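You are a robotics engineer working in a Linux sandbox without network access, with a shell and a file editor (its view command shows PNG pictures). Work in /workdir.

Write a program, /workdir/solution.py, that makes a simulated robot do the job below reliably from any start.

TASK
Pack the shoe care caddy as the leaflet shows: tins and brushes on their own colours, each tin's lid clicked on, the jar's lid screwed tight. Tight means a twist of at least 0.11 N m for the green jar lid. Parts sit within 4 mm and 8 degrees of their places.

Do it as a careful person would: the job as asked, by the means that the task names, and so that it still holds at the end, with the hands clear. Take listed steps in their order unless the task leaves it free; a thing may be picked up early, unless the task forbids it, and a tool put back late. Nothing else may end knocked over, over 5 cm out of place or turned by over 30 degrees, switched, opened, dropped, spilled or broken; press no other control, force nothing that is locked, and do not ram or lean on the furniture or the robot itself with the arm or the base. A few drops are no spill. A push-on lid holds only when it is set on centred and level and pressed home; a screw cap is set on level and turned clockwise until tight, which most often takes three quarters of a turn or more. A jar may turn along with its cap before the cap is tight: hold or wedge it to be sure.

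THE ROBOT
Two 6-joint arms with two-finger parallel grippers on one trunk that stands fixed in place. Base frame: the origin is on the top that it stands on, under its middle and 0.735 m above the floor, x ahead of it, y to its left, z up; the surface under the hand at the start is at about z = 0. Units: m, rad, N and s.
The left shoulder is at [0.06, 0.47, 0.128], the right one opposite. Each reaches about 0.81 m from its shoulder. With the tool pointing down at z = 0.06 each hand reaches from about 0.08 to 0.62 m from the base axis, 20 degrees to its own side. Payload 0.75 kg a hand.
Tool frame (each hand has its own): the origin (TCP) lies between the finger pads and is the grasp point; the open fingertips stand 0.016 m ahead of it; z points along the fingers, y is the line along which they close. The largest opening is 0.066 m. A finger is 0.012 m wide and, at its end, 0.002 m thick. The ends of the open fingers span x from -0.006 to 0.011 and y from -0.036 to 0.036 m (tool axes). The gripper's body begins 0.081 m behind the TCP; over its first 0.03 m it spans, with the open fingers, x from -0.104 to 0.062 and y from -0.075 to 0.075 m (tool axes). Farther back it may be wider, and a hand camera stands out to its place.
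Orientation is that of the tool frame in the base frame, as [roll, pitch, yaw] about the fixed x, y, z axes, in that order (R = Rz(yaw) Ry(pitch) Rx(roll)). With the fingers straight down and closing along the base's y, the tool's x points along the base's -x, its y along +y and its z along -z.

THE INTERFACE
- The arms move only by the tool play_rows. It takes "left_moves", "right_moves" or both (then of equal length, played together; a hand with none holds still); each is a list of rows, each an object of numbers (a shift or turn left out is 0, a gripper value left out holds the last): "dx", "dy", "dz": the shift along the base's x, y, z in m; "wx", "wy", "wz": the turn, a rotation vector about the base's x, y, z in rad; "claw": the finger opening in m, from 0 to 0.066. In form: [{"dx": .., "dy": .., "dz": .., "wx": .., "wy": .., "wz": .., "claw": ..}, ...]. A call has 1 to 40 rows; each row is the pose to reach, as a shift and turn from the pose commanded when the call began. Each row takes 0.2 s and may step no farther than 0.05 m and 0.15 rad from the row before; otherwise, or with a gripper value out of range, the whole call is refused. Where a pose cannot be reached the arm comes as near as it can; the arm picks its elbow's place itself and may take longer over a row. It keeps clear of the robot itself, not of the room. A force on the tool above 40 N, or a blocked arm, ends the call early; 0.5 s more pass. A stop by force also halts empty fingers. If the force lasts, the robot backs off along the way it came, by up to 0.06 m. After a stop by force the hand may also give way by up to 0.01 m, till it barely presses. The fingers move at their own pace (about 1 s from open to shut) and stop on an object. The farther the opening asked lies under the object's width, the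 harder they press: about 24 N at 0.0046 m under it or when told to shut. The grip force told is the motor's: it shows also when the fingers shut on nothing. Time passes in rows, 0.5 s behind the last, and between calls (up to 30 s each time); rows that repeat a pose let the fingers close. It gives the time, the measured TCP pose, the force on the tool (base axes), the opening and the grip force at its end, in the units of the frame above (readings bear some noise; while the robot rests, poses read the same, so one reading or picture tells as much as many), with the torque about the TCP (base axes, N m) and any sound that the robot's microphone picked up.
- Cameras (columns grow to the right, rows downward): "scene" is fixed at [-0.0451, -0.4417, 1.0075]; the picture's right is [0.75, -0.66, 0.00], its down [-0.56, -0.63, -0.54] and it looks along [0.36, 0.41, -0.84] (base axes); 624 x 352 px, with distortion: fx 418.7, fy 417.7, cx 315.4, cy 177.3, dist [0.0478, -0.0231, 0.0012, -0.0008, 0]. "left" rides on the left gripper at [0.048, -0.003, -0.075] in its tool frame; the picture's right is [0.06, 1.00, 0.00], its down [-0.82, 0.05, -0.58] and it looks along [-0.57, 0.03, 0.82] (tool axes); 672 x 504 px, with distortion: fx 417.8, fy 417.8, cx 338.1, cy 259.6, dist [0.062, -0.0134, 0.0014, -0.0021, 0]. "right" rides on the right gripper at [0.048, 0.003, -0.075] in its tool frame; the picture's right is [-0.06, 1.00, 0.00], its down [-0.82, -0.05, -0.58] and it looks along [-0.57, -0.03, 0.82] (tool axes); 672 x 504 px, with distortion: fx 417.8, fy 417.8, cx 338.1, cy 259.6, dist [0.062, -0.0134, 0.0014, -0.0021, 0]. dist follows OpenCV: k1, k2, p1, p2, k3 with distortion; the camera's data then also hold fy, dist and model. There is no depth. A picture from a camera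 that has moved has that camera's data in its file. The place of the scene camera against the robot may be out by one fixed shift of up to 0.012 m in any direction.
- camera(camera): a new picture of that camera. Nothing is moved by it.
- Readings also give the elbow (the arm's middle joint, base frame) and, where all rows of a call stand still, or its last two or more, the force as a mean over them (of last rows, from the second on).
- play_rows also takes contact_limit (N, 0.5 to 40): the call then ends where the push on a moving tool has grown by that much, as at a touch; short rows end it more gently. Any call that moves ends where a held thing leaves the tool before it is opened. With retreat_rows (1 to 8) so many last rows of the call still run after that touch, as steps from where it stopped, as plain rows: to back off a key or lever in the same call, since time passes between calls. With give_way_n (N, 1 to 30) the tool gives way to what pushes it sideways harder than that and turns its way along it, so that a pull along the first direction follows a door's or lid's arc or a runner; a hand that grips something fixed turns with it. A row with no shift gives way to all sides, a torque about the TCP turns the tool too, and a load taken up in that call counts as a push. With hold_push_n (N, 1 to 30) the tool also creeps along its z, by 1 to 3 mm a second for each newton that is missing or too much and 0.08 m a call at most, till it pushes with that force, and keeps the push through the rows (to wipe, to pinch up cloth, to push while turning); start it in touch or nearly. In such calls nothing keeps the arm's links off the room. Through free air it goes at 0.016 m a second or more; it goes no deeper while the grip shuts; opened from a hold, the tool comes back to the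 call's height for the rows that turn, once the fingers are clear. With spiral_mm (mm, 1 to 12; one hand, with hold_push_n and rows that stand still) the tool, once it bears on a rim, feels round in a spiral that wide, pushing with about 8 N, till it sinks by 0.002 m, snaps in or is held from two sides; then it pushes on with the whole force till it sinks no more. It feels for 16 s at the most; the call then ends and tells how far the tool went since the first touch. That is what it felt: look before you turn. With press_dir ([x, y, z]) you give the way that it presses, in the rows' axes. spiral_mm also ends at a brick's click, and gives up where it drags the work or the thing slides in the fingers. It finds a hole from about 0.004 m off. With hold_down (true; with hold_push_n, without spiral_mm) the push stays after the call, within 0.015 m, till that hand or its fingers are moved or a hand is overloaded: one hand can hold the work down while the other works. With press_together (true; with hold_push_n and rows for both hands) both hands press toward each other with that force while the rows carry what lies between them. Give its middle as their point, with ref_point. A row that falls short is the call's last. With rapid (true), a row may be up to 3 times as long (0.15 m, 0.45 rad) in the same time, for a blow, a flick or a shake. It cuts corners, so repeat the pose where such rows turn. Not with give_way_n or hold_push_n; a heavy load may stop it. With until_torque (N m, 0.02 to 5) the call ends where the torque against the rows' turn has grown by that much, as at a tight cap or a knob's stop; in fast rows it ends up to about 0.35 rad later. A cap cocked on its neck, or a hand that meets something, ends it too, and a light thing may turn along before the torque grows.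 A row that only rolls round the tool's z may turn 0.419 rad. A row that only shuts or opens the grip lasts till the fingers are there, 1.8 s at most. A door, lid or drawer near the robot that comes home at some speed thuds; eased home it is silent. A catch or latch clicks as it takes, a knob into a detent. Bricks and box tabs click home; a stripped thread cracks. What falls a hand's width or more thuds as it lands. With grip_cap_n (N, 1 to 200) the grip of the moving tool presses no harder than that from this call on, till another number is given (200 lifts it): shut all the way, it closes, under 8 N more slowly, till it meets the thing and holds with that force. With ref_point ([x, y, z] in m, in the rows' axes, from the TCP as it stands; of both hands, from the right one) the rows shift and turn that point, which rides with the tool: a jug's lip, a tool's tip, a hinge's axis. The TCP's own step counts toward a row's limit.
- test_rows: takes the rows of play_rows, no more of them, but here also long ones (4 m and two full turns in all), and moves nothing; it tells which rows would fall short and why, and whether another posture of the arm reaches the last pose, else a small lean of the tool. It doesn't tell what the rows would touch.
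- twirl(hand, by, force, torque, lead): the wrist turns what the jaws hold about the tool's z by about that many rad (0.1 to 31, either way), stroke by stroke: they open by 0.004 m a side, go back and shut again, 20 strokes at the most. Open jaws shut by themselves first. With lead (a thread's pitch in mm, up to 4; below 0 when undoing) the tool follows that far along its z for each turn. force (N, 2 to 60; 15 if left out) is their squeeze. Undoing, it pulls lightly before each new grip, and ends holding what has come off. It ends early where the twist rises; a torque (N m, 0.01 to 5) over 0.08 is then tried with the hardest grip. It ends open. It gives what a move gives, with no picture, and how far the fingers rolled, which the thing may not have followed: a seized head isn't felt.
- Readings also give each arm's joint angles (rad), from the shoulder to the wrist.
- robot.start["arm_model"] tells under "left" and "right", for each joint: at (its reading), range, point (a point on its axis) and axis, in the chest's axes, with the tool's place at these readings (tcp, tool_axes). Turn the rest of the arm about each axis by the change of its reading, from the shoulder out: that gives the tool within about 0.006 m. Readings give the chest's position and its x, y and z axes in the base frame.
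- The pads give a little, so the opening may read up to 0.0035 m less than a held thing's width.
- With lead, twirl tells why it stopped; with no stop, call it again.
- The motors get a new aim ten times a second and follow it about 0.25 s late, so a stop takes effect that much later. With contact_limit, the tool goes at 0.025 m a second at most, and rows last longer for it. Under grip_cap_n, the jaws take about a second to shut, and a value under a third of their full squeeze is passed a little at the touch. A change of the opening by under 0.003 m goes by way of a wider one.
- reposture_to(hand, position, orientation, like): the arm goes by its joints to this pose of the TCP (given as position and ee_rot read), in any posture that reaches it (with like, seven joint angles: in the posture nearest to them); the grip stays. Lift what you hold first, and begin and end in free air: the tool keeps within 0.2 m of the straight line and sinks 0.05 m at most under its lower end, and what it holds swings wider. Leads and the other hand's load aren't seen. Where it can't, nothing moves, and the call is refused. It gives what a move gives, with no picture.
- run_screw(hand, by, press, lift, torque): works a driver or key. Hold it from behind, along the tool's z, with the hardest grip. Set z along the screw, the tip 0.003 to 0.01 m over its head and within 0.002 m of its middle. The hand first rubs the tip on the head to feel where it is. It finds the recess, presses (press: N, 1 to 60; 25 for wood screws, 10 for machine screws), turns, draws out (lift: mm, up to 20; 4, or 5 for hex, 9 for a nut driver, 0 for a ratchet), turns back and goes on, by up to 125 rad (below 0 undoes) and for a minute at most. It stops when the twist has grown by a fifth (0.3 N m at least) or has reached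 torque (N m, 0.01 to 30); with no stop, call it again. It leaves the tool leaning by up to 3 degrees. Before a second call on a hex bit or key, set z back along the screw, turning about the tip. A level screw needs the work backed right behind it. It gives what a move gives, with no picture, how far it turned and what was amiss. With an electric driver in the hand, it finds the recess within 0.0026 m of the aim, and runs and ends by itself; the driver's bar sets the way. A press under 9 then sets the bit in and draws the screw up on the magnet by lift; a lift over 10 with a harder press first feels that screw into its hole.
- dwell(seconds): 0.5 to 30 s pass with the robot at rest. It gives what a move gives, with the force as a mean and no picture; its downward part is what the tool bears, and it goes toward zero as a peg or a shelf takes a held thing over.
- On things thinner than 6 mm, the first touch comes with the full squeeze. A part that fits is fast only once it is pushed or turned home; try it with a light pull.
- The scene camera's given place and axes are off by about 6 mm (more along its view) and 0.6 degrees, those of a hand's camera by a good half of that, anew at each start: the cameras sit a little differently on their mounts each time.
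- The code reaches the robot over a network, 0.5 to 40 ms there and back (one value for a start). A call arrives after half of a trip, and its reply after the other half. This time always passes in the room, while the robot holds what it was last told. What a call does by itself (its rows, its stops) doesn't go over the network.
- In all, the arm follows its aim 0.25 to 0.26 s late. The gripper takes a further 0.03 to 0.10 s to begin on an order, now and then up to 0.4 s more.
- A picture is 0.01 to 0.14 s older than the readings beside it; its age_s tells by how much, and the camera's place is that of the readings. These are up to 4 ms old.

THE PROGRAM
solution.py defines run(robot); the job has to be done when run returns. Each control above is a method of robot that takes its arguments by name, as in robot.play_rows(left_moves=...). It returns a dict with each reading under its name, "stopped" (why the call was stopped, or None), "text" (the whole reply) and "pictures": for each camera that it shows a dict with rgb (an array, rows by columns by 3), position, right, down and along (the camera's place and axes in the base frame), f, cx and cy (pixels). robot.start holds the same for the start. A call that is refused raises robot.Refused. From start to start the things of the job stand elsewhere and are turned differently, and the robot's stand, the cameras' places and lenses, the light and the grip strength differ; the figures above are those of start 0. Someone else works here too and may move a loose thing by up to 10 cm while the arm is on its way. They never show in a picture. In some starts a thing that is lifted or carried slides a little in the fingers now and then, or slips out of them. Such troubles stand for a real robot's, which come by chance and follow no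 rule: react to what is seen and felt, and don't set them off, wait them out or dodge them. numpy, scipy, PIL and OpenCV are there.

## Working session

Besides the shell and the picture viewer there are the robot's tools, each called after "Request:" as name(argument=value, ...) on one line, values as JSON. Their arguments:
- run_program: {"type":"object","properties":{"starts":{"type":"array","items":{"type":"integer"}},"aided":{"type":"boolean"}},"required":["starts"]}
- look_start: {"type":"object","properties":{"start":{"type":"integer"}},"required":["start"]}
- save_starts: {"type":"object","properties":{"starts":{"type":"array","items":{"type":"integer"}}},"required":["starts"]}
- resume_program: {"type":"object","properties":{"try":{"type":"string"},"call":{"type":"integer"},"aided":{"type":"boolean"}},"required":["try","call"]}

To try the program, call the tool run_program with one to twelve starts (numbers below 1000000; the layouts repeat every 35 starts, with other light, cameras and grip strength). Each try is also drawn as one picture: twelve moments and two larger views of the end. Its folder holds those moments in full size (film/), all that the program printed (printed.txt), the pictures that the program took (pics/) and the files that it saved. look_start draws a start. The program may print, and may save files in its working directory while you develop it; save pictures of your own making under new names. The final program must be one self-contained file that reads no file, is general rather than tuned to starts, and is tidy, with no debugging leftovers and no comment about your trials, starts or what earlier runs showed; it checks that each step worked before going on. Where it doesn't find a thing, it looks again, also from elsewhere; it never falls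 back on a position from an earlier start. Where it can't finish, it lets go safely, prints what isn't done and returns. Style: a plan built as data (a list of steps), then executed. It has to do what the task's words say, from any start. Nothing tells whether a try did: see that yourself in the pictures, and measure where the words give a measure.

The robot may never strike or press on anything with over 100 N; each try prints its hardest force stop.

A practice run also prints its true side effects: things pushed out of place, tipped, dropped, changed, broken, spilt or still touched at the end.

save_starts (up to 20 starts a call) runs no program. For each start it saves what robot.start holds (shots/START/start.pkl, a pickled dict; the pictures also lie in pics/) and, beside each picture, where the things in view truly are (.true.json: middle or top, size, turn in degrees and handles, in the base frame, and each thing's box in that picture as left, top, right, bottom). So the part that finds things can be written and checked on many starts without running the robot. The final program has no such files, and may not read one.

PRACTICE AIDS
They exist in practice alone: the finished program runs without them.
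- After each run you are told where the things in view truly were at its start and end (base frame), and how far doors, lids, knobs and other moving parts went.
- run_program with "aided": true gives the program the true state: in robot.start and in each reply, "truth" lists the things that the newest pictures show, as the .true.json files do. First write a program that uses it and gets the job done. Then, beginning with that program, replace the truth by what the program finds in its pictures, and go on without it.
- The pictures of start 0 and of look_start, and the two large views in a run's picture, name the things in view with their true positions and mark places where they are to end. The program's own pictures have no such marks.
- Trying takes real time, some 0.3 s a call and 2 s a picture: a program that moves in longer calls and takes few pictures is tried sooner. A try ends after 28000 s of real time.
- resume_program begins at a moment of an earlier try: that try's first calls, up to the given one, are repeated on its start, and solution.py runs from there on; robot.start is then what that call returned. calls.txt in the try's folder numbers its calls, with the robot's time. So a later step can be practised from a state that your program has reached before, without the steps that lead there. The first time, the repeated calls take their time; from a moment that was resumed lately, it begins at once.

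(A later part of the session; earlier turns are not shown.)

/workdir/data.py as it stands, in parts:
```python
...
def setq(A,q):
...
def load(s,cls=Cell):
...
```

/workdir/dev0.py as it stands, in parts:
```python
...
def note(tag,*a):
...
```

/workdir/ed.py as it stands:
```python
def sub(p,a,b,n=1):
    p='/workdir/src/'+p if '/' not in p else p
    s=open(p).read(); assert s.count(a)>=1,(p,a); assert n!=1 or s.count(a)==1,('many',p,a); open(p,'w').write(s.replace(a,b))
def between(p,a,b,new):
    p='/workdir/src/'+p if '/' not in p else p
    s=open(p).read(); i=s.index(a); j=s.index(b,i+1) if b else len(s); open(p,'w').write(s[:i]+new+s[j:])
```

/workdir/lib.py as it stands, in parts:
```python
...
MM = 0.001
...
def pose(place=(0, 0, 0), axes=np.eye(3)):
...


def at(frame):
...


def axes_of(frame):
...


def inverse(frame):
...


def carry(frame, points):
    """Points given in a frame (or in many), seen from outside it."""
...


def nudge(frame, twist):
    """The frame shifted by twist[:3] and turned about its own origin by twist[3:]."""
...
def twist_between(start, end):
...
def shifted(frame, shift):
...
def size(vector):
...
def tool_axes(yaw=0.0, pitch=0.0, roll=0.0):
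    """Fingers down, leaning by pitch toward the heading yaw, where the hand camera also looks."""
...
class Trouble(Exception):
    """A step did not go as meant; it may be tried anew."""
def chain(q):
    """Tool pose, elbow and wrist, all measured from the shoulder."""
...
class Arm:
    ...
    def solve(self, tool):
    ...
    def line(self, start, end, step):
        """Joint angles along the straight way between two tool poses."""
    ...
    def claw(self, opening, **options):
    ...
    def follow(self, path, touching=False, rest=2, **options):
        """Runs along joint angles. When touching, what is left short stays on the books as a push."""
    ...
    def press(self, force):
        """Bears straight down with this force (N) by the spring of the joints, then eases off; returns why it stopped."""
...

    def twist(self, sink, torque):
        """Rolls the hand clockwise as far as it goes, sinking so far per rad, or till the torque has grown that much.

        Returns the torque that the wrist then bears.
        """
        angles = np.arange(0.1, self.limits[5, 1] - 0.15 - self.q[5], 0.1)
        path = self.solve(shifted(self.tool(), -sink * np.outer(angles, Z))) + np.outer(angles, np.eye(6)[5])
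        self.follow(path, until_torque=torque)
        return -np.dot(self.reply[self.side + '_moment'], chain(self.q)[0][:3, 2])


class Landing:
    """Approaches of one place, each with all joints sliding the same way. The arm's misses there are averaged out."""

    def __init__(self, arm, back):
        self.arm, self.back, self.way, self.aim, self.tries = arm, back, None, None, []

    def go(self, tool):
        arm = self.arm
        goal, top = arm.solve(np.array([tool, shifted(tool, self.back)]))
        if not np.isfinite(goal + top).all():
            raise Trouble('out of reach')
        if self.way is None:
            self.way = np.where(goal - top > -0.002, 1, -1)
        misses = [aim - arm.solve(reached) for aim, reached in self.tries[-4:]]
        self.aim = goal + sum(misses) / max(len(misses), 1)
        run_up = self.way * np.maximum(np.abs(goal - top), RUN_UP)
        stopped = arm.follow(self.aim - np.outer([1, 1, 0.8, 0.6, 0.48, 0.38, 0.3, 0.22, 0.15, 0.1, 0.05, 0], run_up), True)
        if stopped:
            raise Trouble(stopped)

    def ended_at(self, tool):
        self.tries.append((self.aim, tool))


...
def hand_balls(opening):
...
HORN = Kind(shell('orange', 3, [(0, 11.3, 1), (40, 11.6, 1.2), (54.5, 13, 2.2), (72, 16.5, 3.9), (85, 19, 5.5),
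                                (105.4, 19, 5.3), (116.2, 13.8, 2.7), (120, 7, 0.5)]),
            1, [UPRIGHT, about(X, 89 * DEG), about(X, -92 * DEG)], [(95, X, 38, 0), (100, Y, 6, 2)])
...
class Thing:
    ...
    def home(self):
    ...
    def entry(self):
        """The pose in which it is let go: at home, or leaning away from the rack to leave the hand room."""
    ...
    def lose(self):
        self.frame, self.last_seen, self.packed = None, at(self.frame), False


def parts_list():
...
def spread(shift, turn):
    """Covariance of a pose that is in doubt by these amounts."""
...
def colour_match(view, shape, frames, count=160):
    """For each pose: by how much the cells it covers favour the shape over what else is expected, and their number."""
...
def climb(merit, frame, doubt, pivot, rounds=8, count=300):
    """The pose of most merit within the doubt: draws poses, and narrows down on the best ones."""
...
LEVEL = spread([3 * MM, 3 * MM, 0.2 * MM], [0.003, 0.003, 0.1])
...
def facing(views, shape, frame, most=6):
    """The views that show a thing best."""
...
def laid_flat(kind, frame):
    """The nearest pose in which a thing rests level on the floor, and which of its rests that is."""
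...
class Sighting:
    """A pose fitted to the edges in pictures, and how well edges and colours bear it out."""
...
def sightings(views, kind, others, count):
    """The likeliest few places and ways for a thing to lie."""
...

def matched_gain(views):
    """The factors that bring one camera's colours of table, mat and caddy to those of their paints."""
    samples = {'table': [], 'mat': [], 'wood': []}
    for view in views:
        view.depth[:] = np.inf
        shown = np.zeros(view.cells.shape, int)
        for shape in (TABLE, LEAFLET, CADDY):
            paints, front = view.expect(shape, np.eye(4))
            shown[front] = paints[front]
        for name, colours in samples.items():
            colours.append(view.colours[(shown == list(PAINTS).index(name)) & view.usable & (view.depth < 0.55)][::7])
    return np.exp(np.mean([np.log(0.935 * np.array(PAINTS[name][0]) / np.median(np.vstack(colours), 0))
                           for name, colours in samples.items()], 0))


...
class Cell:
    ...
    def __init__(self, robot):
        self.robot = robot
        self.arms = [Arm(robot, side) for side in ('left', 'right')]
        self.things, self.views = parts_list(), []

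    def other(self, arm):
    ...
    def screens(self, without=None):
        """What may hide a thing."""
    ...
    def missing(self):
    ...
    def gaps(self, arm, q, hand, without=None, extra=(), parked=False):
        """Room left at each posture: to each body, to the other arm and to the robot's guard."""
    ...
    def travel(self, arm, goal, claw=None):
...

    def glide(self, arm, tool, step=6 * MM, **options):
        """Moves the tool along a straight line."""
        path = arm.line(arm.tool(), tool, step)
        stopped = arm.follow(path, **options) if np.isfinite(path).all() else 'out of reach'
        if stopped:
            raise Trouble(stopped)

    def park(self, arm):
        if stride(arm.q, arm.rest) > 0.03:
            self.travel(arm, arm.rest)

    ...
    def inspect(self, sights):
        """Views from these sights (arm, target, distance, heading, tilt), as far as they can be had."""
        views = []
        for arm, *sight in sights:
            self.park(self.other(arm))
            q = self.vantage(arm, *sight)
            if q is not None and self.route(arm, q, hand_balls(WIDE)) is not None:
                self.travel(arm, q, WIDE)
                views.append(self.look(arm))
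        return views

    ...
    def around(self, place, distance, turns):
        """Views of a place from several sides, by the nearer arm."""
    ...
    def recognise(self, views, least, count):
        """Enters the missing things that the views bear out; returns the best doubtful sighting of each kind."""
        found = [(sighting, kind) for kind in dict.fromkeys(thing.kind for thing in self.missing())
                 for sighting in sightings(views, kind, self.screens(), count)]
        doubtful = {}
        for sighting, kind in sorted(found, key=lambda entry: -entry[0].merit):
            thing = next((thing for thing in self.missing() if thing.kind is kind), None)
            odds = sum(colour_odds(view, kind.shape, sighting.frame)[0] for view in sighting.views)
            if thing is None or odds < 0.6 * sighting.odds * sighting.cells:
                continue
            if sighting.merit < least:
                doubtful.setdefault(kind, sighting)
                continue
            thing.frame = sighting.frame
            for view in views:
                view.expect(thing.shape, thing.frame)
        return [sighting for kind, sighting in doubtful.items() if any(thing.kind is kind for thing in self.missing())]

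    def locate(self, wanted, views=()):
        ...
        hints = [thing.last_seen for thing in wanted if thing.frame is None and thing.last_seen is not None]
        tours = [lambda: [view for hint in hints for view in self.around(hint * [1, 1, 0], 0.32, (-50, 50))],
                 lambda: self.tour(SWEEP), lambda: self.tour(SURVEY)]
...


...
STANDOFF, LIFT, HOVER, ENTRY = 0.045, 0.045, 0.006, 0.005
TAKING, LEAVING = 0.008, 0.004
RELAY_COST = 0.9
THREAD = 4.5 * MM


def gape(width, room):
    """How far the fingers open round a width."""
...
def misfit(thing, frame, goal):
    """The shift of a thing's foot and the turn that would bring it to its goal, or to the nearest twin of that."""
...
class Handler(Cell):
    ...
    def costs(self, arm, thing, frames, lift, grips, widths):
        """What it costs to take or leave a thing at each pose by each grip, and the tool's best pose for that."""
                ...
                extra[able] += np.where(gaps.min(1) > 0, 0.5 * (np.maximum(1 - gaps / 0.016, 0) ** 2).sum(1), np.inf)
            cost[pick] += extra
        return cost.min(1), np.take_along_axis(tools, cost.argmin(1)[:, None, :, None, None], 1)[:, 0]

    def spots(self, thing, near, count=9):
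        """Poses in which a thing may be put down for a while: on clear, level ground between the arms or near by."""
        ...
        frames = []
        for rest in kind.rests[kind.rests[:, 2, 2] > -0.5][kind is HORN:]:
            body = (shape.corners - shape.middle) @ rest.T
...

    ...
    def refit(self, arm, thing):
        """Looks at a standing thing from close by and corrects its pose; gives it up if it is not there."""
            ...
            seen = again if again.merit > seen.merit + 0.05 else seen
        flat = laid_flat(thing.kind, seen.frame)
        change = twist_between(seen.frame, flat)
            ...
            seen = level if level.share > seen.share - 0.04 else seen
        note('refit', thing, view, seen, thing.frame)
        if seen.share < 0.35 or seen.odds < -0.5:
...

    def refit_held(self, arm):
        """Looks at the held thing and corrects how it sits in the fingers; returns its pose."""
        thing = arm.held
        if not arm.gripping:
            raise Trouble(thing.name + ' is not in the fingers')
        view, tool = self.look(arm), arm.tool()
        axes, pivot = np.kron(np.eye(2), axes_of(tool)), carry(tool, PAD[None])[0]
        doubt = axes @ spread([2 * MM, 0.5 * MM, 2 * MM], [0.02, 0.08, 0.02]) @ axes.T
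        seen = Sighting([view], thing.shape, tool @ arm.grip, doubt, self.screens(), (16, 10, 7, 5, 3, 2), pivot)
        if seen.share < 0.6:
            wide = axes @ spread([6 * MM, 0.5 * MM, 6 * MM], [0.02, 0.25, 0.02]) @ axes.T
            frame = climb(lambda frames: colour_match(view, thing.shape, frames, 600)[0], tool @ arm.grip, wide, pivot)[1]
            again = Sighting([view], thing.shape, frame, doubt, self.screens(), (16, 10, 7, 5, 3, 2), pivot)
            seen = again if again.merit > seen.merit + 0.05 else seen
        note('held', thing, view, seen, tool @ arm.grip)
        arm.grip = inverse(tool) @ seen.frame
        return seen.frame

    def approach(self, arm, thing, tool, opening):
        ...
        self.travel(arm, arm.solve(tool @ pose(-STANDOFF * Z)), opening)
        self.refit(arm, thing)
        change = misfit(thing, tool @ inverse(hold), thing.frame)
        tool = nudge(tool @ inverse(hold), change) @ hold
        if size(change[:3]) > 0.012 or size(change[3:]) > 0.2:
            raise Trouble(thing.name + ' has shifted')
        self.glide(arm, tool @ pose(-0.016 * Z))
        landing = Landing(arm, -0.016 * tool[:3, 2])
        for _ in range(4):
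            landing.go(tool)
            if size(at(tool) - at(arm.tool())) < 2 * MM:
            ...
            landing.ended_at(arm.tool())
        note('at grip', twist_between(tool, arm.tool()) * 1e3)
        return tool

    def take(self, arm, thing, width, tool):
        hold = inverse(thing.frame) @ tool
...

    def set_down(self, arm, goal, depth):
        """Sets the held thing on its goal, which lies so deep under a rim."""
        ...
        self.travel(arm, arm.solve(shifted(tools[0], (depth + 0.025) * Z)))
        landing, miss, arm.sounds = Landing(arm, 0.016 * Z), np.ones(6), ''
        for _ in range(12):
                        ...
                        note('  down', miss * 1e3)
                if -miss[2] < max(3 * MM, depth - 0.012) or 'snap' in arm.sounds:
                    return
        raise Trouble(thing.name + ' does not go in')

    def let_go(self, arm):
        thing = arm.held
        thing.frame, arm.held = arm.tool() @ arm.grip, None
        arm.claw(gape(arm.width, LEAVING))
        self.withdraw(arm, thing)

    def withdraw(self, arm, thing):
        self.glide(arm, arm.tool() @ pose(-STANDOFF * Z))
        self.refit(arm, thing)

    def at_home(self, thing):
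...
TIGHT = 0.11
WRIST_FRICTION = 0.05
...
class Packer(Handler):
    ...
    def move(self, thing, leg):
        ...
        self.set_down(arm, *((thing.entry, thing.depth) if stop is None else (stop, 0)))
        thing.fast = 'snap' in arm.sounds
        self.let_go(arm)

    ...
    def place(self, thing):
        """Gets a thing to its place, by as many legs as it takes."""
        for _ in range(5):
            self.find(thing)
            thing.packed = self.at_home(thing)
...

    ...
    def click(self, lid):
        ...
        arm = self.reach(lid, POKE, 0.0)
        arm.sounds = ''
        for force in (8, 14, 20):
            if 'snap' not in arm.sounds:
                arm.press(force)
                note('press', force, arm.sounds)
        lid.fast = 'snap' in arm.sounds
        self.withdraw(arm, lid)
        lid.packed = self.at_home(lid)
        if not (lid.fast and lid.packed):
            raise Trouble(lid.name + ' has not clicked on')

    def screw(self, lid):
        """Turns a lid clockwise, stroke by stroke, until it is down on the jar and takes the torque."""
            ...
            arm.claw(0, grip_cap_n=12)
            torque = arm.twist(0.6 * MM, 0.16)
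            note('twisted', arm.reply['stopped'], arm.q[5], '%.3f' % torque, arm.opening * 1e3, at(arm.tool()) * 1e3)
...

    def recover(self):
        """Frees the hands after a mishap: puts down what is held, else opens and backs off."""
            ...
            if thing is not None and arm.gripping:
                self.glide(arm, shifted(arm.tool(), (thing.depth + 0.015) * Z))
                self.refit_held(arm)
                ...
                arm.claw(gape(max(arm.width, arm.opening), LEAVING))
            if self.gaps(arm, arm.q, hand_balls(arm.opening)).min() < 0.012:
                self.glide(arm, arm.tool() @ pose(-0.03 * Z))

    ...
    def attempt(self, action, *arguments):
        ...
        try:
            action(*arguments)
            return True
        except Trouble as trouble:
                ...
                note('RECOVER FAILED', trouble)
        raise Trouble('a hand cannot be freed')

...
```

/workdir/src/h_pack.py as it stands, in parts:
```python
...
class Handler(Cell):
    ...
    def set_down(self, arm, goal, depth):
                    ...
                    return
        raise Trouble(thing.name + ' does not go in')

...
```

```bash
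cd /workdir && python3 - <<'E'
import pickle,numpy as np
np.set_printoptions(precision=3,suppress=True,linewidth=200)
f=open('runs/019_start46/log.pkl','rb'); L=[]
while 1:
    try: L.append(pickle.load(f))
    except EOFError: break
n=0
for i,(nm,kw,r) in enumerate(L):
    if 'until_torque' in kw:
        s=[k for k in kw if k.endswith('moves')][0][:-6]
        print(i,len(kw[s+'_moves']),'q6',r[s+'_joint angles'][6],'mom',r[s+'_moment'],'F',r[s+'_ft_force'],r[s+'_opening'],r[s+'_grip_force'],(r['stopped'] or '')[:200]); n+=1
        if n>9: break
E
```

```text
460 29 q6 0.147 mom [-0.06, -0.09, 0.09] F [-0.2, -1.1, 4.7] 0.0398 10.6 
461 30 q6 2.826 mom [0.0, 0.09, 0.01] F [4.1, 2.8, 1.1] 0.0398 10.5 
472 29 q6 0.161 mom [-0.32, 0.13, 0.11] F [0.7, 0.7, 5.8] 0.0403 10.5 
473 30 q6 1.114 mom [-0.17, 0.02, -0.02] F [-0.2, 1.2, -0.1] 0.0403 11.0 stopped in row 11 (right hand): the torque grew by the amount asked; the commanded pose is now the measured one
483 29 q6 -2.686 mom [-0.12, 0.06, -0.12] F [-0.1, 0.9, 1.1] 0.04 11.2 stopped in row 3 (right hand): the torque grew by the amount asked; the commanded pose is now the measured one
493 29 q6 -2.674 mom [-0.08, -0.06, -0.04] F [4.0, 5.5, 0.7] 0.04 10.5 stopped in row 3 (right hand): the torque grew by the amount asked; the commanded pose is now the measured one
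502 29 q6 -2.67 mom [-0.24, 0.18, 0.0] F [4.3, 3.2, 1.0] 0.0403 11.1 stopped in row 3 (right hand): the torque grew by the amount asked; the commanded pose is now the measured one
512 29 q6 -2.698 mom [-0.05, -0.04, -0.04] F [-0.4, -1.7, 0.7] 0.04 11.8 stopped in row 3 (right hand): the torque grew by the amount asked; the commanded pose is now the measured one
521 29 q6 -2.651 mom [-0.22, 0.18, -0.22] F [0.2, 0.2, 1.2] 0.0405 12.1 stopped in row 3 (right hand): the torque grew by the amount asked; the commanded pose is now the measured one
531 29 q6 -2.656 mom [-0.17, -0.06, -0.18] F [0.8, 0.4, -0.7] 0.0405 11.5 stopped in row 3 (right hand): the torque grew by the amount asked; the commanded pose is now the measured one
```

```bash
cd /workdir && mkdir -p bak/c7a && cp src/*.py bak/c7a/ && python3 - <<'E'
from ed import *
# --- arm: twist with a static proof
between('b_arm.py','    def twist(self, sink, torque):','class Landing:','''    def twist(self, sink, torque):
        """Rolls the hand clockwise, sinking so far per rad. Where the torque rises, it creeps on till it bears that much.

        Returns the torque that it bore at rest, or 0 if the wrist came to its end.
        """
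        roll, borne = np.eye(6)[5], 0.0
        angles = np.arange(0.1, self.limits[5, 1] - 0.3 - self.q[5], 0.1)
        path = self.solve(shifted(self.tool(), -sink * np.outer(angles, Z))) + np.outer(angles, roll)
        if self.follow(path, until_torque=0.8 * torque):
            for q in self.q + np.outer(np.arange(0.02, 0.25, 0.02), roll):
                self.follow(q, touching=True)
                borne = np.dot(self.reply[self.side + '_moment'], chain(self.q)[0][:3, 2])
                note('   creep', self.q[5] * 1e3, q[5] * 1e3, '%.3f' % borne)
                if abs(borne) > torque:
                    break
        return abs(borne)


''')
# --- glide
between('g_cell.py','    def glide(self','    def park','''    def glide(self, arm, tool, step=6 * MM, **options):
        """Moves the tool along a straight line, as far as the arm reaches."""
        path = arm.line(arm.tool(), tool, step)
        path = path[np.logical_and.accumulate(np.isfinite(path).all(1))]
        stopped = len(path) and arm.follow(path, **options)
        if stopped:
            raise Trouble(stopped)

''')
sub('g_cell.py',"        self.things, self.views = parts_list(), []\n","        self.things = parts_list()\n        self.tried, self.shunned = [], []\n")
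sub('g_cell.py',"""self.around(hint * [1, 1, 0], 0.32, (-50, 50))""","""self.around(at(hint) * [1, 1, 0], 0.3, (-50, 50))""")
sub('g_cell.py',"""        found = [(sighting, kind) for kind in dict.fromkeys(thing.kind for thing in self.missing())
                 for sighting in sightings(views, kind, self.screens(), count)]
""","""        found = [(sighting, kind) for kind in dict.fromkeys(thing.kind for thing in self.missing())
                 for sighting in sightings(views, kind, self.screens(), count)]
        found += [(sighting, thing.kind) for thing in self.missing() if thing.last_seen is not None
                  for sighting in sightings_near(views, thing.shape, thing.last_seen, self.screens())]
""")
sub('f_find.py','def matched_gain','''def sightings_near(views, shape, frame, others):
    """Fits of a thing in any attitude near a pose, such as askew in a pocket."""
    views, found = facing(views, shape, frame), []
    for reach in (0.1, 0.5, 1) if views else ():
        best = climb(lambda frames: sum(colour_match(view, shape, frames, 200)[0] for view in views), frame,
                     spread(0.015 * reach, 0.35 * reach), carry(frame, shape.middle[None])[0], 12, 200)[1]
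        found.append(Sighting(views, shape, best, spread(3 * MM, 0.06), others))
        found[-1].merit -= 0.1
    return found


def matched_gain''')
sub('d_models.py',"self.frame, self.last_seen, self.packed = None, at(self.frame), False","self.frame, self.last_seen, self.packed, self.fast = None, self.frame, False, False")

# --- handler
sub('h_pack.py',"""            cost[pick] += extra
""","""            cost[pick] += extra
        for failed in (tool for owner, tool in self.shunned if owner is arm):
            cost += 1.5 * np.exp(-size(twist_between(failed, tools) / np.repeat([0.025, 0.4], 3)) ** 2)
""")
sub('h_pack.py','''    def spots(self, thing, near, count=9):''','''    def spots(self, thing, near, rests=None, count=9):''')
sub('h_pack.py','''        for rest in kind.rests[kind.rests[:, 2, 2] > -0.5][kind is HORN:]:''','''        for rest in rests or kind.rests[kind.rests[:, 2, 2] > -0.5][kind is HORN:]:''')
between('h_pack.py',"        flat = laid_flat(thing.kind, seen.frame)","        note('refit'",'''        seated = nudge(seen.frame, misfit(thing, seen.frame, thing.home))
        for rest, doubt in ((seated, SEATED), (laid_flat(thing.kind, seen.frame), LEVEL)):
            change = twist_between(seen.frame, rest)
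            if size(change[:3]) < 7 * MM and size(change[3:]) < 0.15:
                resting = Sighting([view], thing.shape, rest, doubt, others, (8, 5, 3, 2))
                if resting.share > seen.share - 0.05:
                    seen = resting
                    break
''')
sub('h_pack.py',"THREAD = 4.5 * MM\n","THREAD = 4.5 * MM\nSEATED = spread([MM, MM, 1.5 * MM], 0.02)\n")
between('h_pack.py',"        self.park(self.other(arm))\n        self.travel(arm, arm.solve(tool @","        self.refit(arm, thing)\n        change",'''        self.tried = [(arm, tool)]
        self.park(self.other(arm))
        self.travel(arm, arm.solve(tool @ pose(-STANDOFF * Z)), opening)
''')
between('h_pack.py',"        if size(change[:3]) > 0.012 or","        self.glide(arm, tool @ pose(-0.016",'''        if size(change[:3]) > 0.012 or size(change[3:]) > 0.2:
            self.tried = []
            raise Trouble(thing.name + ' has shifted')
''')
sub('h_pack.py',"""        note('at grip', twist_between(tool, arm.tool()) * 1e3)
""","""        note('at grip', twist_between(tool, arm.tool()) * 1e3)
        if size(at(tool) - at(arm.tool())) > 4 * MM:
            raise Trouble('the hand does not get to the ' + thing.name)
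""")
between('h_pack.py',"    def set_down(self","        landing, miss, arm.sounds",'''    def leaving(self, arm, frames, depth):
        """What it costs to leave the held thing at each pose, and the tool's pose there."""
        width = gape(np.array([arm.width]), LEAVING)
        cost, tools = self.costs(arm, arm.held, frames, depth + 0.012, inverse(arm.grip)[None], width)
        return cost[:, 0], tools[:, 0]

    def bring(self, arm, goal, depth):
        """Carries the held thing to above its goal, anew if it has slid in the fingers."""
        for _ in range(3):
            (cost,), (tool,) = self.leaving(arm, goal[None], depth)
            if not np.isfinite(cost):
                raise Trouble('the grip does not suit the place')
            self.tried, grip = self.tried[:1] + [(arm, tool)], arm.grip
            self.travel(arm, arm.solve(shifted(tool, (depth + 0.025) * Z)))
            self.refit_held(arm)
            if size(twist_between(grip, arm.grip)[3:]) < 0.15:
                return

    def set_down(self, arm, goal, depth):
        """Sets the held thing on its goal, which lies so deep under a rim."""
        self.bring(arm, goal, depth)
        thing, grip = arm.held, arm.grip
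''')
sub('h_pack.py',"""                if -miss[2] < max(3 * MM, depth - 0.012) or 'snap' in arm.sounds:
                    return
""","""                if -miss[2] < max(3 * MM, depth - 0.012) or 'snap' in arm.sounds:
                    return
            if size(twist_between(grip, arm.grip)[3:]) > 0.3:
                break
""")
sub('h_pack.py',"""        arm.claw(gape(arm.width, LEAVING))
        self.withdraw(arm, thing)

    def withdraw(self, arm, thing):
        self.glide(arm, arm.tool() @ pose(-STANDOFF * Z))
""","""        arm.claw(gape(arm.width, LEAVING))
        self.withdraw(arm, thing)

    def put_away(self, arm):
        """Puts the held thing down wherever its grip allows; at worst in a pose that it will not keep."""
        thing = arm.held
        self.glide(arm, shifted(arm.tool(), (thing.depth + 0.015) * Z))
        self.refit_held(arm)
        for rests in (None, [tool_axes() @ axes_of(arm.grip)]):
            spots = self.spots(thing, at(arm.tool()), rests)
            cost = self.leaving(arm, spots, 0)[0]
            if np.isfinite(cost).any():
                self.set_down(arm, spots[cost.argmin()], 0)
                return self.let_go(arm)
        raise Trouble('no room for the ' + thing.name)

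    def withdraw(self, arm, thing):
        self.glide(arm, arm.tool() @ pose(-STANDOFF * Z))
        thing.fast |= 'snap' in arm.sounds
""")
# --- job
sub('i_job.py',"        thing.fast = 'snap' in arm.sounds\n        self.let_go(arm)","        self.let_go(arm)")
between('i_job.py',"        arm.sounds = ''\n        for force in","    def screw",'''        for force in (8, 14, 20):
            if 'snap' not in arm.sounds:
                arm.press(force)
                note('press', force, arm.sounds)
        self.withdraw(arm, lid)
        lid.packed = self.at_home(lid)
        lid.fast = lid.packed and (lid.fast or lid.frame[2, 3] < lid.home[2, 3] + 0.5 * MM)
        if not lid.fast:
            raise Trouble(lid.name + ' has not clicked on')

''')
sub('h_pack.py',"        self.tried = [(arm, tool)]\n","        self.tried, arm.sounds = [(arm, tool)], ''\n")
sub('i_job.py',"torque = arm.twist(0.6 * MM, 0.16)","torque = arm.twist(0.6 * MM, TIGHT + 2 * WRIST_FRICTION)")
sub('i_job.py',"""        for _ in range(4):
            lid.frame = pose(at(lid.frame))""","""        for _ in range(5):
            lid.frame = pose(at(lid.frame))""")
between('i_job.py',"                self.glide(arm, shifted(arm.tool(), (thing.depth + 0.015) * Z))","            if self.gaps(arm",'''                self.put_away(arm)
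            elif thing is not None:
                arm.held, thing.last_seen = None, arm.tool() @ arm.grip
                arm.claw(gape(max(arm.width, arm.opening), LEAVING))
''')
between('i_job.py',"        try:\n            action(*arguments)","        raise Trouble('a hand cannot",'''        try:
            self.tried = []
            action(*arguments)
            return True
        except Trouble as trouble:
            note('TROUBLE', trouble)
        for _ in range(6):
            self.shunned, self.tried = self.shunned + self.tried, []
            try:
                self.recover()
                return False
            except Trouble as trouble:
                note('RECOVER FAILED', trouble)
''')
E
grep -n "self.views\|\.views" src/*.py *.py | grep -v "^lib.py\|^solution.py" | head; cat data.py | head -50; cat p1.py
```

```text
src/f_find.py:74:        self.views = views
src/g_cell.py:17:        self.things, self.views = parts_list(), []
src/g_cell.py:222:            odds = sum(colour_odds(view, kind.shape, sighting.frame)[0] for view in sighting.views)
data.py:19:        T=V.eye@inverse(A.model.mount); V.block([carry(T,(c+Y*.033)*[1,k,1]) for c in FINGER for k in(1,-1)]); A.gain=v['gain']; V.read_colours(A.gain); C.views.append(V)
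data.py:21:        px=[[],[],[]]; vs=[V for V in C.views if V.side==A.side]
devx.py:46:    N[0]+=1; snap(C.views[-1],[(CADDY,np.eye(4),(255,255,0))]+[(s,f,(0,255,0)) for s,f in items],f'p{N[0]:03d}_{tag}')
f1.py:9:    for V in C.views:
f1.py:12:        T=[t for t in C.truth if t['name']==TN[th.name]]; L=sorted(sightings(C.views,th.kind,[(CADDY,np.eye(4))]),key=lambda g:-g.merit); txt=''
f10.py:7:    for V in C.views:
f10.py:9:    fr=guesses(C.views,kind); o,c=sum(colour_match(V,S,fr,40) for V in C.views); m=o/(c+5e4*S.reach**2); mid=carry(fr,S.middle[None])[:,0]
import pickle,cv2,numpy as np,sys,json
import lib
from lib import *
np.set_printoptions(linewidth=200,suppress=True,precision=1)
STARTS=[0,1,2,3,5,6,8,9,12,21,27,29]
TN={'first dauber':'dauber brush','second dauber':'dauber brush','horn':'pocket horn','eraser':'suede eraser','stick':'proofing stick','black brush':'black travel brush','beige brush':'beige travel brush','jar':'shoe cream jar','jar lid':'green jar lid','block':'drying block'}
for c in('red','blue','yellow'): TN[c+' tin']=c+' wax tin'; TN[c+' lid']=c+' wax lid'
def setq(A,q):
    z=np.zeros(7); z[REAL_JOINTS]=q*A.mirror; A.reply=dict(A.reply,**{A.side+'_joint angles':z})
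def pic(d,c):
    p=dict(d['pictures'][c]); p['rgb']=cv2.imdecode(np.frombuffer(p['png'],np.uint8),1)[...,::-1].copy(); return p
def load(s,cls=Cell):
    D=f'runs/011_start{s}/'; log=pickle.load(open(D+'log.pkl','rb')); sv=pickle.load(open(D+'survey.pkl','rb'))
    class R: start=dict(log[0],pictures={c:pic(log[0],c) for c in log[0]['pictures']})
    C=cls(R()); by={A.side:A for A in C.arms}
    for A,e in zip(C.arms,sv['errors']): A.model.errors=e
    for v in sv['views']:
        A=by[v['side']]; exp=A.model.expect(v['q'])[0]; V=View(pic(log[v['i']],A.side),v['eye'] if v['share']>.75 else exp); V.side=A.side; V.miss=twist_between(exp,V.eye); V.share=v['share']; V.q,V.oq=v['q'],v['oq']
        T=V.eye@inverse(A.model.mount); V.block([carry(T,(c+Y*.033)*[1,k,1]) for c in FINGER for k in(1,-1)]); A.gain=v['gain']; V.read_colours(A.gain); C.views.append(V)
    for A in C.arms:
        px=[[],[],[]]; vs=[V for V in C.views if V.side==A.side]
        for V in vs:
            lab=np.zeros(V.cells.shape,int)
            for S in (TABLE,LEAFLET,CADDY):
                p,f=V.expect(S,np.eye(4)); lab[f]=p[f]
            for k in range(3): px[k].append(V.colours[(lab==k+1)&V.usable&(V.depth<.55)][::7])
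        A.gain=np.exp(np.mean([np.log(np.array(c)/np.median(np.vstack(p),0)) for c,p in zip([(205,197,175),(130,139,138),(148,100,62)],px)],0))
        for V in vs: V.read_colours(A.gain)
    L,R=C.arms; off=(L.shoulder-L.model.base+R.shoulder-R.model.base)/2
    C.off=np.array([min((.358,.308),key=lambda x:abs(x-off[0])),min((.042,-.008),key=lambda x:abs(x-off[1])),0]); T={}
    for d in log:
        for t in d.get('truth') or []: T[t['name'],tuple(t['centre'])]=dict(t,c=np.array(t['centre'])-C.off)
    C.truth=list(T.values()); C.bodies=C.furniture
    return C
from data import *
import time
P=pickle.load(open('poses.pkl','rb'))
ORDER=['first dauber','second dauber','horn','eraser','stick','black brush','beige brush','red tin','blue tin','yellow tin','red lid','blue lid','yellow lid','jar','jar lid']
for s in map(int,sys.argv[1:]):
    C=load(s,Handler); by={t.name:t for t in C.things}; t0=time.time(); txt=''
    for A in C.arms: setq(A,A.rest)
    for n,F in P[s]:
        th=by[n] if by[n].frame is None else by['second dauber']; th.frame=F
    for n in ORDER:
        th=by[n]; legs=[]
        for k in range(4):
            th.frame=squared(th.kind,th.frame); p=C.first_leg(th)
            if p is None: legs.append('NONE'); break
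            A,w,T,stop,c=p; G=th.entry if stop is None else stop; grip=inverse(th.frame)@T
            (c2,),(T2,)=C.costs(A,th,G[None],.03,grip[None],np.array([w+.008]))
            legs.append('%s%.1f(%.0f>%.0f)'%(A.side[0],c,np.arccos(-T[2,2].clip(-1,1))/DEG,np.arccos(-T2[0,2,2].clip(-1,1))/DEG)); th.frame=G
            if stop is None: break
        th.frame=th.home; th.packed=True
        if len(legs)>1 or legs[0]=='NONE' or c>1.2: txt+=' | %s %s'%(n.replace(' dauber',''),' '.join(legs))
    print(s,'%.0fs'%(time.time()-t0),txt,flush=True)  File "<stdin>", line 121
    ""","""        arm.claw(gape(arm.width, LEAVING))
        ^^^^^^^^^^^^^^^^^^^^^^^^^^^^^^^^^^^^^^^^^^^^^
SyntaxError: invalid syntax. Perhaps you forgot a comma?
```

```bash
ls -t /tmp/bash_jobs.*/ | head -3; d=$(ls -td /tmp/bash_jobs.*/* | sed -n 2p); ls $d
```

```text
7d3589266e28
__pycache__
an1.py
b1.py
bak
build.sh
bundle.py
cal1.txt
cal2.pkl
cal3.pkl
cam.py
camerr.py
crops.py
data.py
dev.py
dev0.py
devlog.py
devx.py
dump.py
ed.py
edges.py
errm.py
errm2.py
errm3.py
exp1.py
exp2.py
exp3.py
exp4.py
exp5.py
exp6.py
exp7.py
exp8.py
exp9.py
f1.py
f10.py
f11.py
f2.py
f3.py
f4.py
f5.py
f6.py
f7.py
f8.py
f9.py
fake.py
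fitcal.py
fric.py
fric2.py
g1.py
g2.py
g3.py
g4.py
h1.py
h2.py
j1.py
j2.py
j3.py
k1.py
kin.py
lay.py
lib.py
ls_v.py
nt.sh
p1.py
p2.py
p3.py
paintpix.pkl
paintpix2.pkl
par.sh
pics
pix.npy
poses.pkl
rt.py
rt2.py
runs
sc.py
sc2.py
sh.py
shots
solution.py
src
start0
t1.py
t2.py
t3.py
t_brush.py
t_daub.py
t_horn.py
t_jar.py
tn.py
tools.py
truth_all.json
tune.py
v
views.pkl
vm.py
vw.py
```

```bash
cd /workdir && mkdir -p bak/c7a && cp src/*.py bak/c7a/ && cat > e1.py <<'E'
from ed import *
between('b_arm.py','    def twist(self, sink, torque):','class Landing:','''    def twist(self, sink, torque):
        """Rolls the hand clockwise, sinking so far per rad. Where the torque rises, it creeps on till it bears that much.

        Returns the torque that it bore at rest, or 0 if the wrist came to its end.
        """
        roll, borne = np.eye(6)[5], 0.0
        angles = np.arange(0.1, self.limits[5, 1] - 0.3 - self.q[5], 0.1)
        path = self.solve(shifted(self.tool(), -sink * np.outer(angles, Z))) + np.outer(angles, roll)
        if self.follow(path, until_torque=0.8 * torque):
            for q in self.q + np.outer(np.arange(0.02, 0.25, 0.02), roll):
                self.follow(q, touching=True)
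                borne = -np.dot(self.reply[self.side + '_moment'], chain(self.q)[0][:3, 2])
                note('   creep', self.q[5] * 1e3, q[5] * 1e3, '%.3f' % borne)
                if abs(borne) > torque:
                    break
        return abs(borne)


''')
between('g_cell.py','    def glide(self','    def park','''    def glide(self, arm, tool, step=6 * MM, **options):
        """Moves the tool along a straight line, as far as the arm reaches."""
        path = arm.line(arm.tool(), tool, step)
        path = path[np.logical_and.accumulate(np.isfinite(path).all(1))]
        stopped = len(path) and arm.follow(path, **options)
        if stopped:
            raise Trouble(stopped)

''')
sub('g_cell.py',"        self.things, self.views = parts_list(), []\n","        self.things = parts_list()\n        self.tried, self.shunned = [], []\n")
sub('g_cell.py',"self.around(hint * [1, 1, 0], 0.32, (-50, 50))","self.around(at(hint) * [1, 1, 0], 0.3, (-50, 50))")
sub('g_cell.py','''self.screens(), count)]
''','''self.screens(), count)]
        found += [(sighting, thing.kind) for thing in self.missing() if thing.last_seen is not None
                  for sighting in sightings_near(views, thing.shape, thing.last_seen, self.screens())]
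''')
sub('f_find.py','def matched_gain','''def sightings_near(views, shape, frame, others):
    """Fits of a thing in any attitude near a pose, such as askew in a pocket."""
    views, found = facing(views, shape, frame), []
    for reach in (0.1, 0.5, 1) if views else ():
        best = climb(lambda frames: sum(colour_match(view, shape, frames, 200)[0] for view in views), frame,
                     spread(0.015 * reach, 0.35 * reach), carry(frame, shape.middle[None])[0], 12, 200)[1]
        found.append(Sighting(views, shape, best, spread(3 * MM, 0.06), others))
        found[-1].merit -= 0.1
    return found


def matched_gain''')
sub('d_models.py',"self.frame, self.last_seen, self.packed = None, at(self.frame), False","self.frame, self.last_seen, self.packed, self.fast = None, self.frame, False, False")
sub('h_pack.py','''            cost[pick] += extra
''','''            cost[pick] += extra
        for failed in (tool for owner, tool in self.shunned if owner is arm):
            cost += 1.5 * np.exp(-size(twist_between(failed, tools) / np.repeat([0.025, 0.4], 3)) ** 2)
''')
sub('h_pack.py','def spots(self, thing, near, count=9):','def spots(self, thing, near, rests=None, count=9):')
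sub('h_pack.py','for rest in kind.rests[kind.rests','for rest in rests or kind.rests[kind.rests')
between('h_pack.py',"        flat = laid_flat(thing.kind, seen.frame)","        note('refit'",'''        seated = nudge(seen.frame, misfit(thing, seen.frame, thing.home))
        for rest, doubt in ((seated, SEATED), (laid_flat(thing.kind, seen.frame), LEVEL)):
            change = twist_between(seen.frame, rest)
            if size(change[:3]) < 7 * MM and size(change[3:]) < 0.15:
                resting = Sighting([view], thing.shape, rest, doubt, others, (8, 5, 3, 2))
                if resting.share > seen.share - 0.05:
                    seen = resting
                    break
''')
sub('h_pack.py',"THREAD = 4.5 * MM\n","THREAD = 4.5 * MM\nSEATED = spread([MM, MM, 1.5 * MM], 0.02)\n")
sub('h_pack.py',"        self.park(self.other(arm))\n","        self.tried, arm.sounds = [(arm, tool)], ''\n        self.park(self.other(arm))\n")
sub('h_pack.py',"            raise Trouble(thing.name + ' has shifted')","            self.tried = []\n            raise Trouble(thing.name + ' has shifted')")
sub('h_pack.py','''        note('at grip', twist_between(tool, arm.tool()) * 1e3)
''','''        note('at grip', twist_between(tool, arm.tool()) * 1e3)
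        if size(at(tool) - at(arm.tool())) > 4 * MM:
            raise Trouble('the hand does not get to the ' + thing.name)
''')
between('h_pack.py',"    def set_down(self","        landing, miss, arm.sounds",'''    def leaving(self, arm, frames, depth):
        """What it costs to leave the held thing at each pose, and the tool's pose there."""
        width = gape(np.array([arm.width]), LEAVING)
        cost, tools = self.costs(arm, arm.held, frames, depth + 0.012, inverse(arm.grip)[None], width)
        return cost[:, 0], tools[:, 0]

    def bring(self, arm, goal, depth):
        """Carries the held thing to above its goal, anew if it has slid in the fingers."""
        for _ in range(3):
            (cost,), (tool,) = self.leaving(arm, goal[None], depth)
            if not np.isfinite(cost):
                raise Trouble('the grip does not suit the place')
            self.tried, grip = self.tried[:1] + [(arm, tool)], arm.grip
            self.travel(arm, arm.solve(shifted(tool, (depth + 0.025) * Z)))
            self.refit_held(arm)
            if size(twist_between(grip, arm.grip)[3:]) < 0.15:
                return

    def set_down(self, arm, goal, depth):
        """Sets the held thing on its goal, which lies so deep under a rim."""
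        self.bring(arm, goal, depth)
        thing, grip = arm.held, arm.grip
''')
sub('h_pack.py','''        raise Trouble(thing.name + ' does not go in')''','''            if size(twist_between(grip, arm.grip)[3:]) > 0.3:
                break
        raise Trouble(thing.name + ' does not go in')''')
between('h_pack.py',"    def withdraw(self","        self.refit(arm, thing)\n\n    def at_home",'''    def put_away(self, arm):
        """Puts the held thing down wherever its grip allows; at worst in a pose that it will not keep."""
        thing = arm.held
        self.glide(arm, shifted(arm.tool(), (thing.depth + 0.015) * Z))
        self.refit_held(arm)
        for rests in (None, [tool_axes() @ axes_of(arm.grip)]):
            spots = self.spots(thing, at(arm.tool()), rests)
            cost = self.leaving(arm, spots, 0)[0]
            if np.isfinite(cost).any():
                self.set_down(arm, spots[cost.argmin()], 0)
                return self.let_go(arm)
        raise Trouble('no room for the ' + thing.name)

    def withdraw(self, arm, thing):
        self.glide(arm, arm.tool() @ pose(-STANDOFF * Z))
        thing.fast |= 'snap' in arm.sounds
''')
sub('i_job.py',"        thing.fast = 'snap' in arm.sounds\n        self.let_go(arm)","        self.let_go(arm)")
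between('i_job.py',"        arm.sounds = ''\n        for force in","    def screw",'''        for force in (8, 14, 20):
            if 'snap' not in arm.sounds:
                arm.press(force)
                note('press', force, arm.sounds)
        self.withdraw(arm, lid)
        lid.packed = self.at_home(lid)
        lid.fast = lid.packed and (lid.fast or lid.frame[2, 3] < lid.home[2, 3] + 0.5 * MM)
        if not lid.fast:
            raise Trouble(lid.name + ' has not clicked on')

''')
sub('i_job.py',"torque = arm.twist(0.6 * MM, 0.16)","torque = arm.twist(0.6 * MM, TIGHT + 2 * WRIST_FRICTION)")
sub('i_job.py',"        for _ in range(4):\n            lid.frame = pose(at(lid.frame))","        for _ in range(5):\n            lid.frame = pose(at(lid.frame))")
between('i_job.py',"                self.glide(arm, shifted(arm.tool(), (thing.depth + 0.015) * Z))","            if self.gaps(arm",'''                self.put_away(arm)
            elif thing is not None:
                arm.held, thing.last_seen = None, arm.tool() @ arm.grip
                arm.claw(gape(max(arm.width, arm.opening), LEAVING))
''')
between('i_job.py',"        try:\n            action(*arguments)","        raise Trouble('a hand cannot",'''        try:
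            self.tried = []
            action(*arguments)
            return True
        except Trouble as trouble:
            note('TROUBLE', trouble)
        for _ in range(6):
            self.shunned, self.tried = self.shunned + self.tried, []
            try:
                self.recover()
                return False
            except Trouble as trouble:
                note('RECOVER FAILED', trouble)
''')
E
python3 e1.py && sed -i 's/C=cls(R()); by=/C=cls(R()); C.views=[]; by=/' data.py && ./build.sh dev0.py && cat par.sh && OMP_NUM_THREADS=1 ./par.sh p1.py
```

```text
#!/bin/bash
export OMP_NUM_THREADS=1 OPENBLAS_NUM_THREADS=1
python3 $1 0 1 2 3 5 6 > /tmp/a.txt 2>&1 & python3 $1 8 9 12 21 27 29 >/tmp/b.txt 2>&1; wait; cat /tmp/a.txt /tmp/b.txt
0 5s  | first l1.7(45>45) | second r1.6(45>45) | horn r5.5(45>45) | eraser r6.8(45>45) r2.1(15>15) | black brush r2.7(1>0) l1.2(15>17) | beige brush NONE
1 6s  | first l3.4(4>4) l1.8(41>45) | second r1.3(0>0) l0.2(0>0) | horn r5.4(44>45) | eraser r3.7(50>30) | black brush r2.7(1>0) l1.2(15>17)
2 6s  | first l1.7(45>45) | second r1.6(45>45) | horn r5.4(44>45) | eraser r2.0(15>15) | stick r1.9(44>45) | black brush r2.8(14>0) l1.2(15>17)
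3 5s  | first r1.4(0>0) l0.2(0>0) | second r1.3(1>0) l0.2(0>0) | horn NONE | eraser r2.1(15>15) | black brush r2.8(8>0) l1.2(15>17)
5 5s  | first r2.0(47>45) | second r1.4(44>45) | horn r5.6(46>45) | eraser r2.1(14>15) | black brush r1.7(15>17) | jar lid l1.3(29>30)
6 7s  | first r1.3(1>0) l0.2(0>0) | second r1.3(0>0) l0.2(0>0) | horn r4.2(15>15) | eraser r2.1(0>0) | stick r3.6(0>0) r1.7(45>45) | black brush r1.6(15>17) | yellow lid l1.7(22>30) | jar lid l1.2(30>30)
8 5s  | first r1.3(1>0) l0.2(0>0) | second r1.3(1>0) l0.2(0>0) | horn r5.4(45>45) | eraser r2.1(15>15) | black brush r2.7(2>0) l1.2(15>17) | beige brush r1.7(12>15)
9 7s  | first r1.3(0>0) l0.2(0>0) | second r1.8(42>45) | horn r5.4(45>45) | eraser r9.2(0>0) r6.6(45>45) r2.1(15>15) | black brush r2.8(9>0) l1.2(15>17) | yellow lid l2.0(2>0)
12 8s  | first r1.3(1>0) l0.2(0>0) | second r1.3(0>0) l0.2(0>0) | horn r5.4(43>45) | eraser r6.9(44>45) r2.1(15>15) | black brush r2.8(8>0) l1.2(15>17) | red lid l2.0(0>0) | jar NONE
21 5s  | first r2.4(27>60) | second r1.6(45>45) | horn r5.4(44>45) | eraser r2.1(15>15) | black brush r2.7(4>0) l1.2(15>17) | jar NONE
27 8s  | first r3.7(4>4) l2.1(26>60) | second r1.6(45>45) | horn r5.4(44>45) | eraser r2.0(16>15) | stick r3.6(32>60) r0.0(0>0) | black brush r2.7(3>0) l1.2(15>17) | blue tin l1.5(15>15) | yellow lid l2.0(1>0)
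29 5s  | first l3.8(3>4) l1.8(41>45) | second r1.3(0>0) l0.2(0>0) | horn r5.6(45>45) | eraser r2.1(15>15) | stick r3.8(15>0) r1.7(45>45) | black brush r2.3(14>17)
```

```bash
cd /workdir && cat > p4.py <<'E'
from data import *
P=pickle.load(open('poses.pkl','rb'))
s=int(sys.argv[1]); name=sys.argv[2]
ORDER=['first dauber','second dauber','horn','eraser','stick','black brush','beige brush','red tin','blue tin','yellow tin','red lid','blue lid','yellow lid','jar','jar lid']
C=load(s,Handler); by={t.name:t for t in C.things}
for A in C.arms: setq(A,A.rest)
for n,F in P[s]:
    th=by[n] if by[n].frame is None else by['second dauber']; th.frame=F
for n in ORDER[:ORDER.index(name)]: by[n].frame=by[n].home; by[n].packed=True
th=by[name]; k=th.kind; print(at(th.frame)*1e3,th.frame[:3,:3]*100)
print('width',k.widths*1e3); print('pitch',np.degrees(np.arccos(-k.grips[:,2,2])))
for A in C.arms:
    print(A.side,'take ',C.costs(A,th,th.frame[None],LIFT,k.grips,gape(k.widths,TAKING))[0][0])
    c,T=C.costs(A,th,th.entry[None],th.depth+.012,k.grips,gape(k.widths,LEAVING)); print(A.side,'leave',c[0])
    i=(c[0]+k.costs).argmin(); print(i,C.gaps(A,A.solve(T[0,i]),hand_balls(gape(k.widths[i],LEAVING)),th,parked=True)*1e3, T[0,i,:3,2]*100)
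print([t.name for t in C.things if t is not th])
E
OMP_NUM_THREADS=1 python3 p4.py 3 horn; OMP_NUM_THREADS=1 python3 p4.py 2 horn | head -14
```

```text
[  86.3 -343.1    9.6] [[-26.4  96.3   5.4]
 [-96.4 -26.6   2.4]
 [  3.7  -4.6  99.8]]
width [38. 38. 38. 38. 38. 38. 38. 38. 38. 38. 38. 38.  6.  6.  6.  6.  6.  6.  6.  6.  6.  6.  6.  6.]
pitch [60. 15. 45. 60. 75. 90. 90. 75. 60. 45. 30.  0. 45. 30. 15. 15. 30. 45. 45. 30. 15. 15. 30. 45.]
left take  [inf inf inf inf inf inf inf inf inf inf inf inf inf inf inf inf inf inf inf inf inf inf inf inf]
left leave [1.5 inf inf inf inf inf inf inf inf inf inf inf inf inf inf 0.1 0.3 inf 0.9 0.3 0.1 inf inf inf]
15 [[30.  30.  30.  30.  30.  30.  30.  30.  30.  22.7 30.  30.  30.  30.  30.  30.  30.  30.  30.  30.  30.  30.  30.  30. ]] [ -0.  -25.9 -96.6]
right take  [inf 0.1 0.8 1.5 2.6 inf 3.5 2.3 1.5 0.8 0.3 0.  inf 0.4 0.1 0.1 0.3 0.8 0.8 0.3 0.1 0.1 0.4 inf]
right leave [1.4 inf inf inf inf inf inf inf inf inf inf inf 0.7 inf inf inf inf inf inf inf inf inf inf 0.7]
23 [[30. 30. 30. 30. 30. 30. 30. 30. 30. 30. 30. 30. 30. 30. 30. 30. 30. 30. 30. 30. 30. 30. 30. 30.]] [  0.   70.7 -70.7]
['block', 'first dauber', 'second dauber', 'eraser', 'stick', 'black brush', 'beige brush', 'jar', 'jar lid', 'red tin', 'red lid', 'blue tin', 'blue lid', 'yellow tin', 'yellow lid']
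[  94.2 -339.8   14.7] [[  -1.1   99.8   -5.8]
 [-100.    -1.2   -1.2]
 [  -1.2    5.8   99.8]]
width [38. 38. 38. 38. 38. 38. 38. 38. 38. 38. 38. 38.  6.  6.  6.  6.  6.  6.  6.  6.  6.  6.  6.  6.]
pitch [60. 15. 45. 60. 75. 90. 90. 75. 60. 45. 30.  0. 45. 30. 15. 15. 30. 45. 45. 30. 15. 15. 30. 45.]
left take  [inf inf inf inf inf inf inf inf inf inf inf inf inf inf inf inf inf inf inf inf inf inf inf inf]
left leave [1.5 inf inf inf inf inf inf inf inf inf inf inf inf inf inf 0.1 0.3 inf 0.9 0.3 0.1 inf inf inf]
15 [[30.  30.  30.  30.  30.  30.  30.  30.  30.  22.7 30.  30.  30.  30.  30.  30.  30.  30.  30.  30.  30.  30.  30.  30. ]] [ -0.  -25.9 -96.6]
right take  [inf 0.1 1.3 2.4 inf inf inf 3.1 2.1 1.2 0.4 0.  0.7 0.3 0.1 0.1 0.4 0.8 0.8 0.4 0.1 0.1 0.3 0.7]
right leave [1.4 inf inf inf inf inf inf inf inf inf inf inf 0.7 1.  inf inf inf inf inf inf inf inf 0.7 0.7]
23 [[30. 30. 30. 30. 30. 30. 30. 30. 30. 30. 30. 30. 30. 30. 30. 30. 30. 30. 30. 30. 30. 30. 30. 30.]] [  0.   70.7 -70.7]
['block', 'first dauber', 'second dauber', 'eraser', 'stick', 'black brush', 'beige brush', 'jar', 'jar lid', 'red tin', 'red lid', 'blue tin', 'blue lid', 'yellow tin', 'yellow lid']
```

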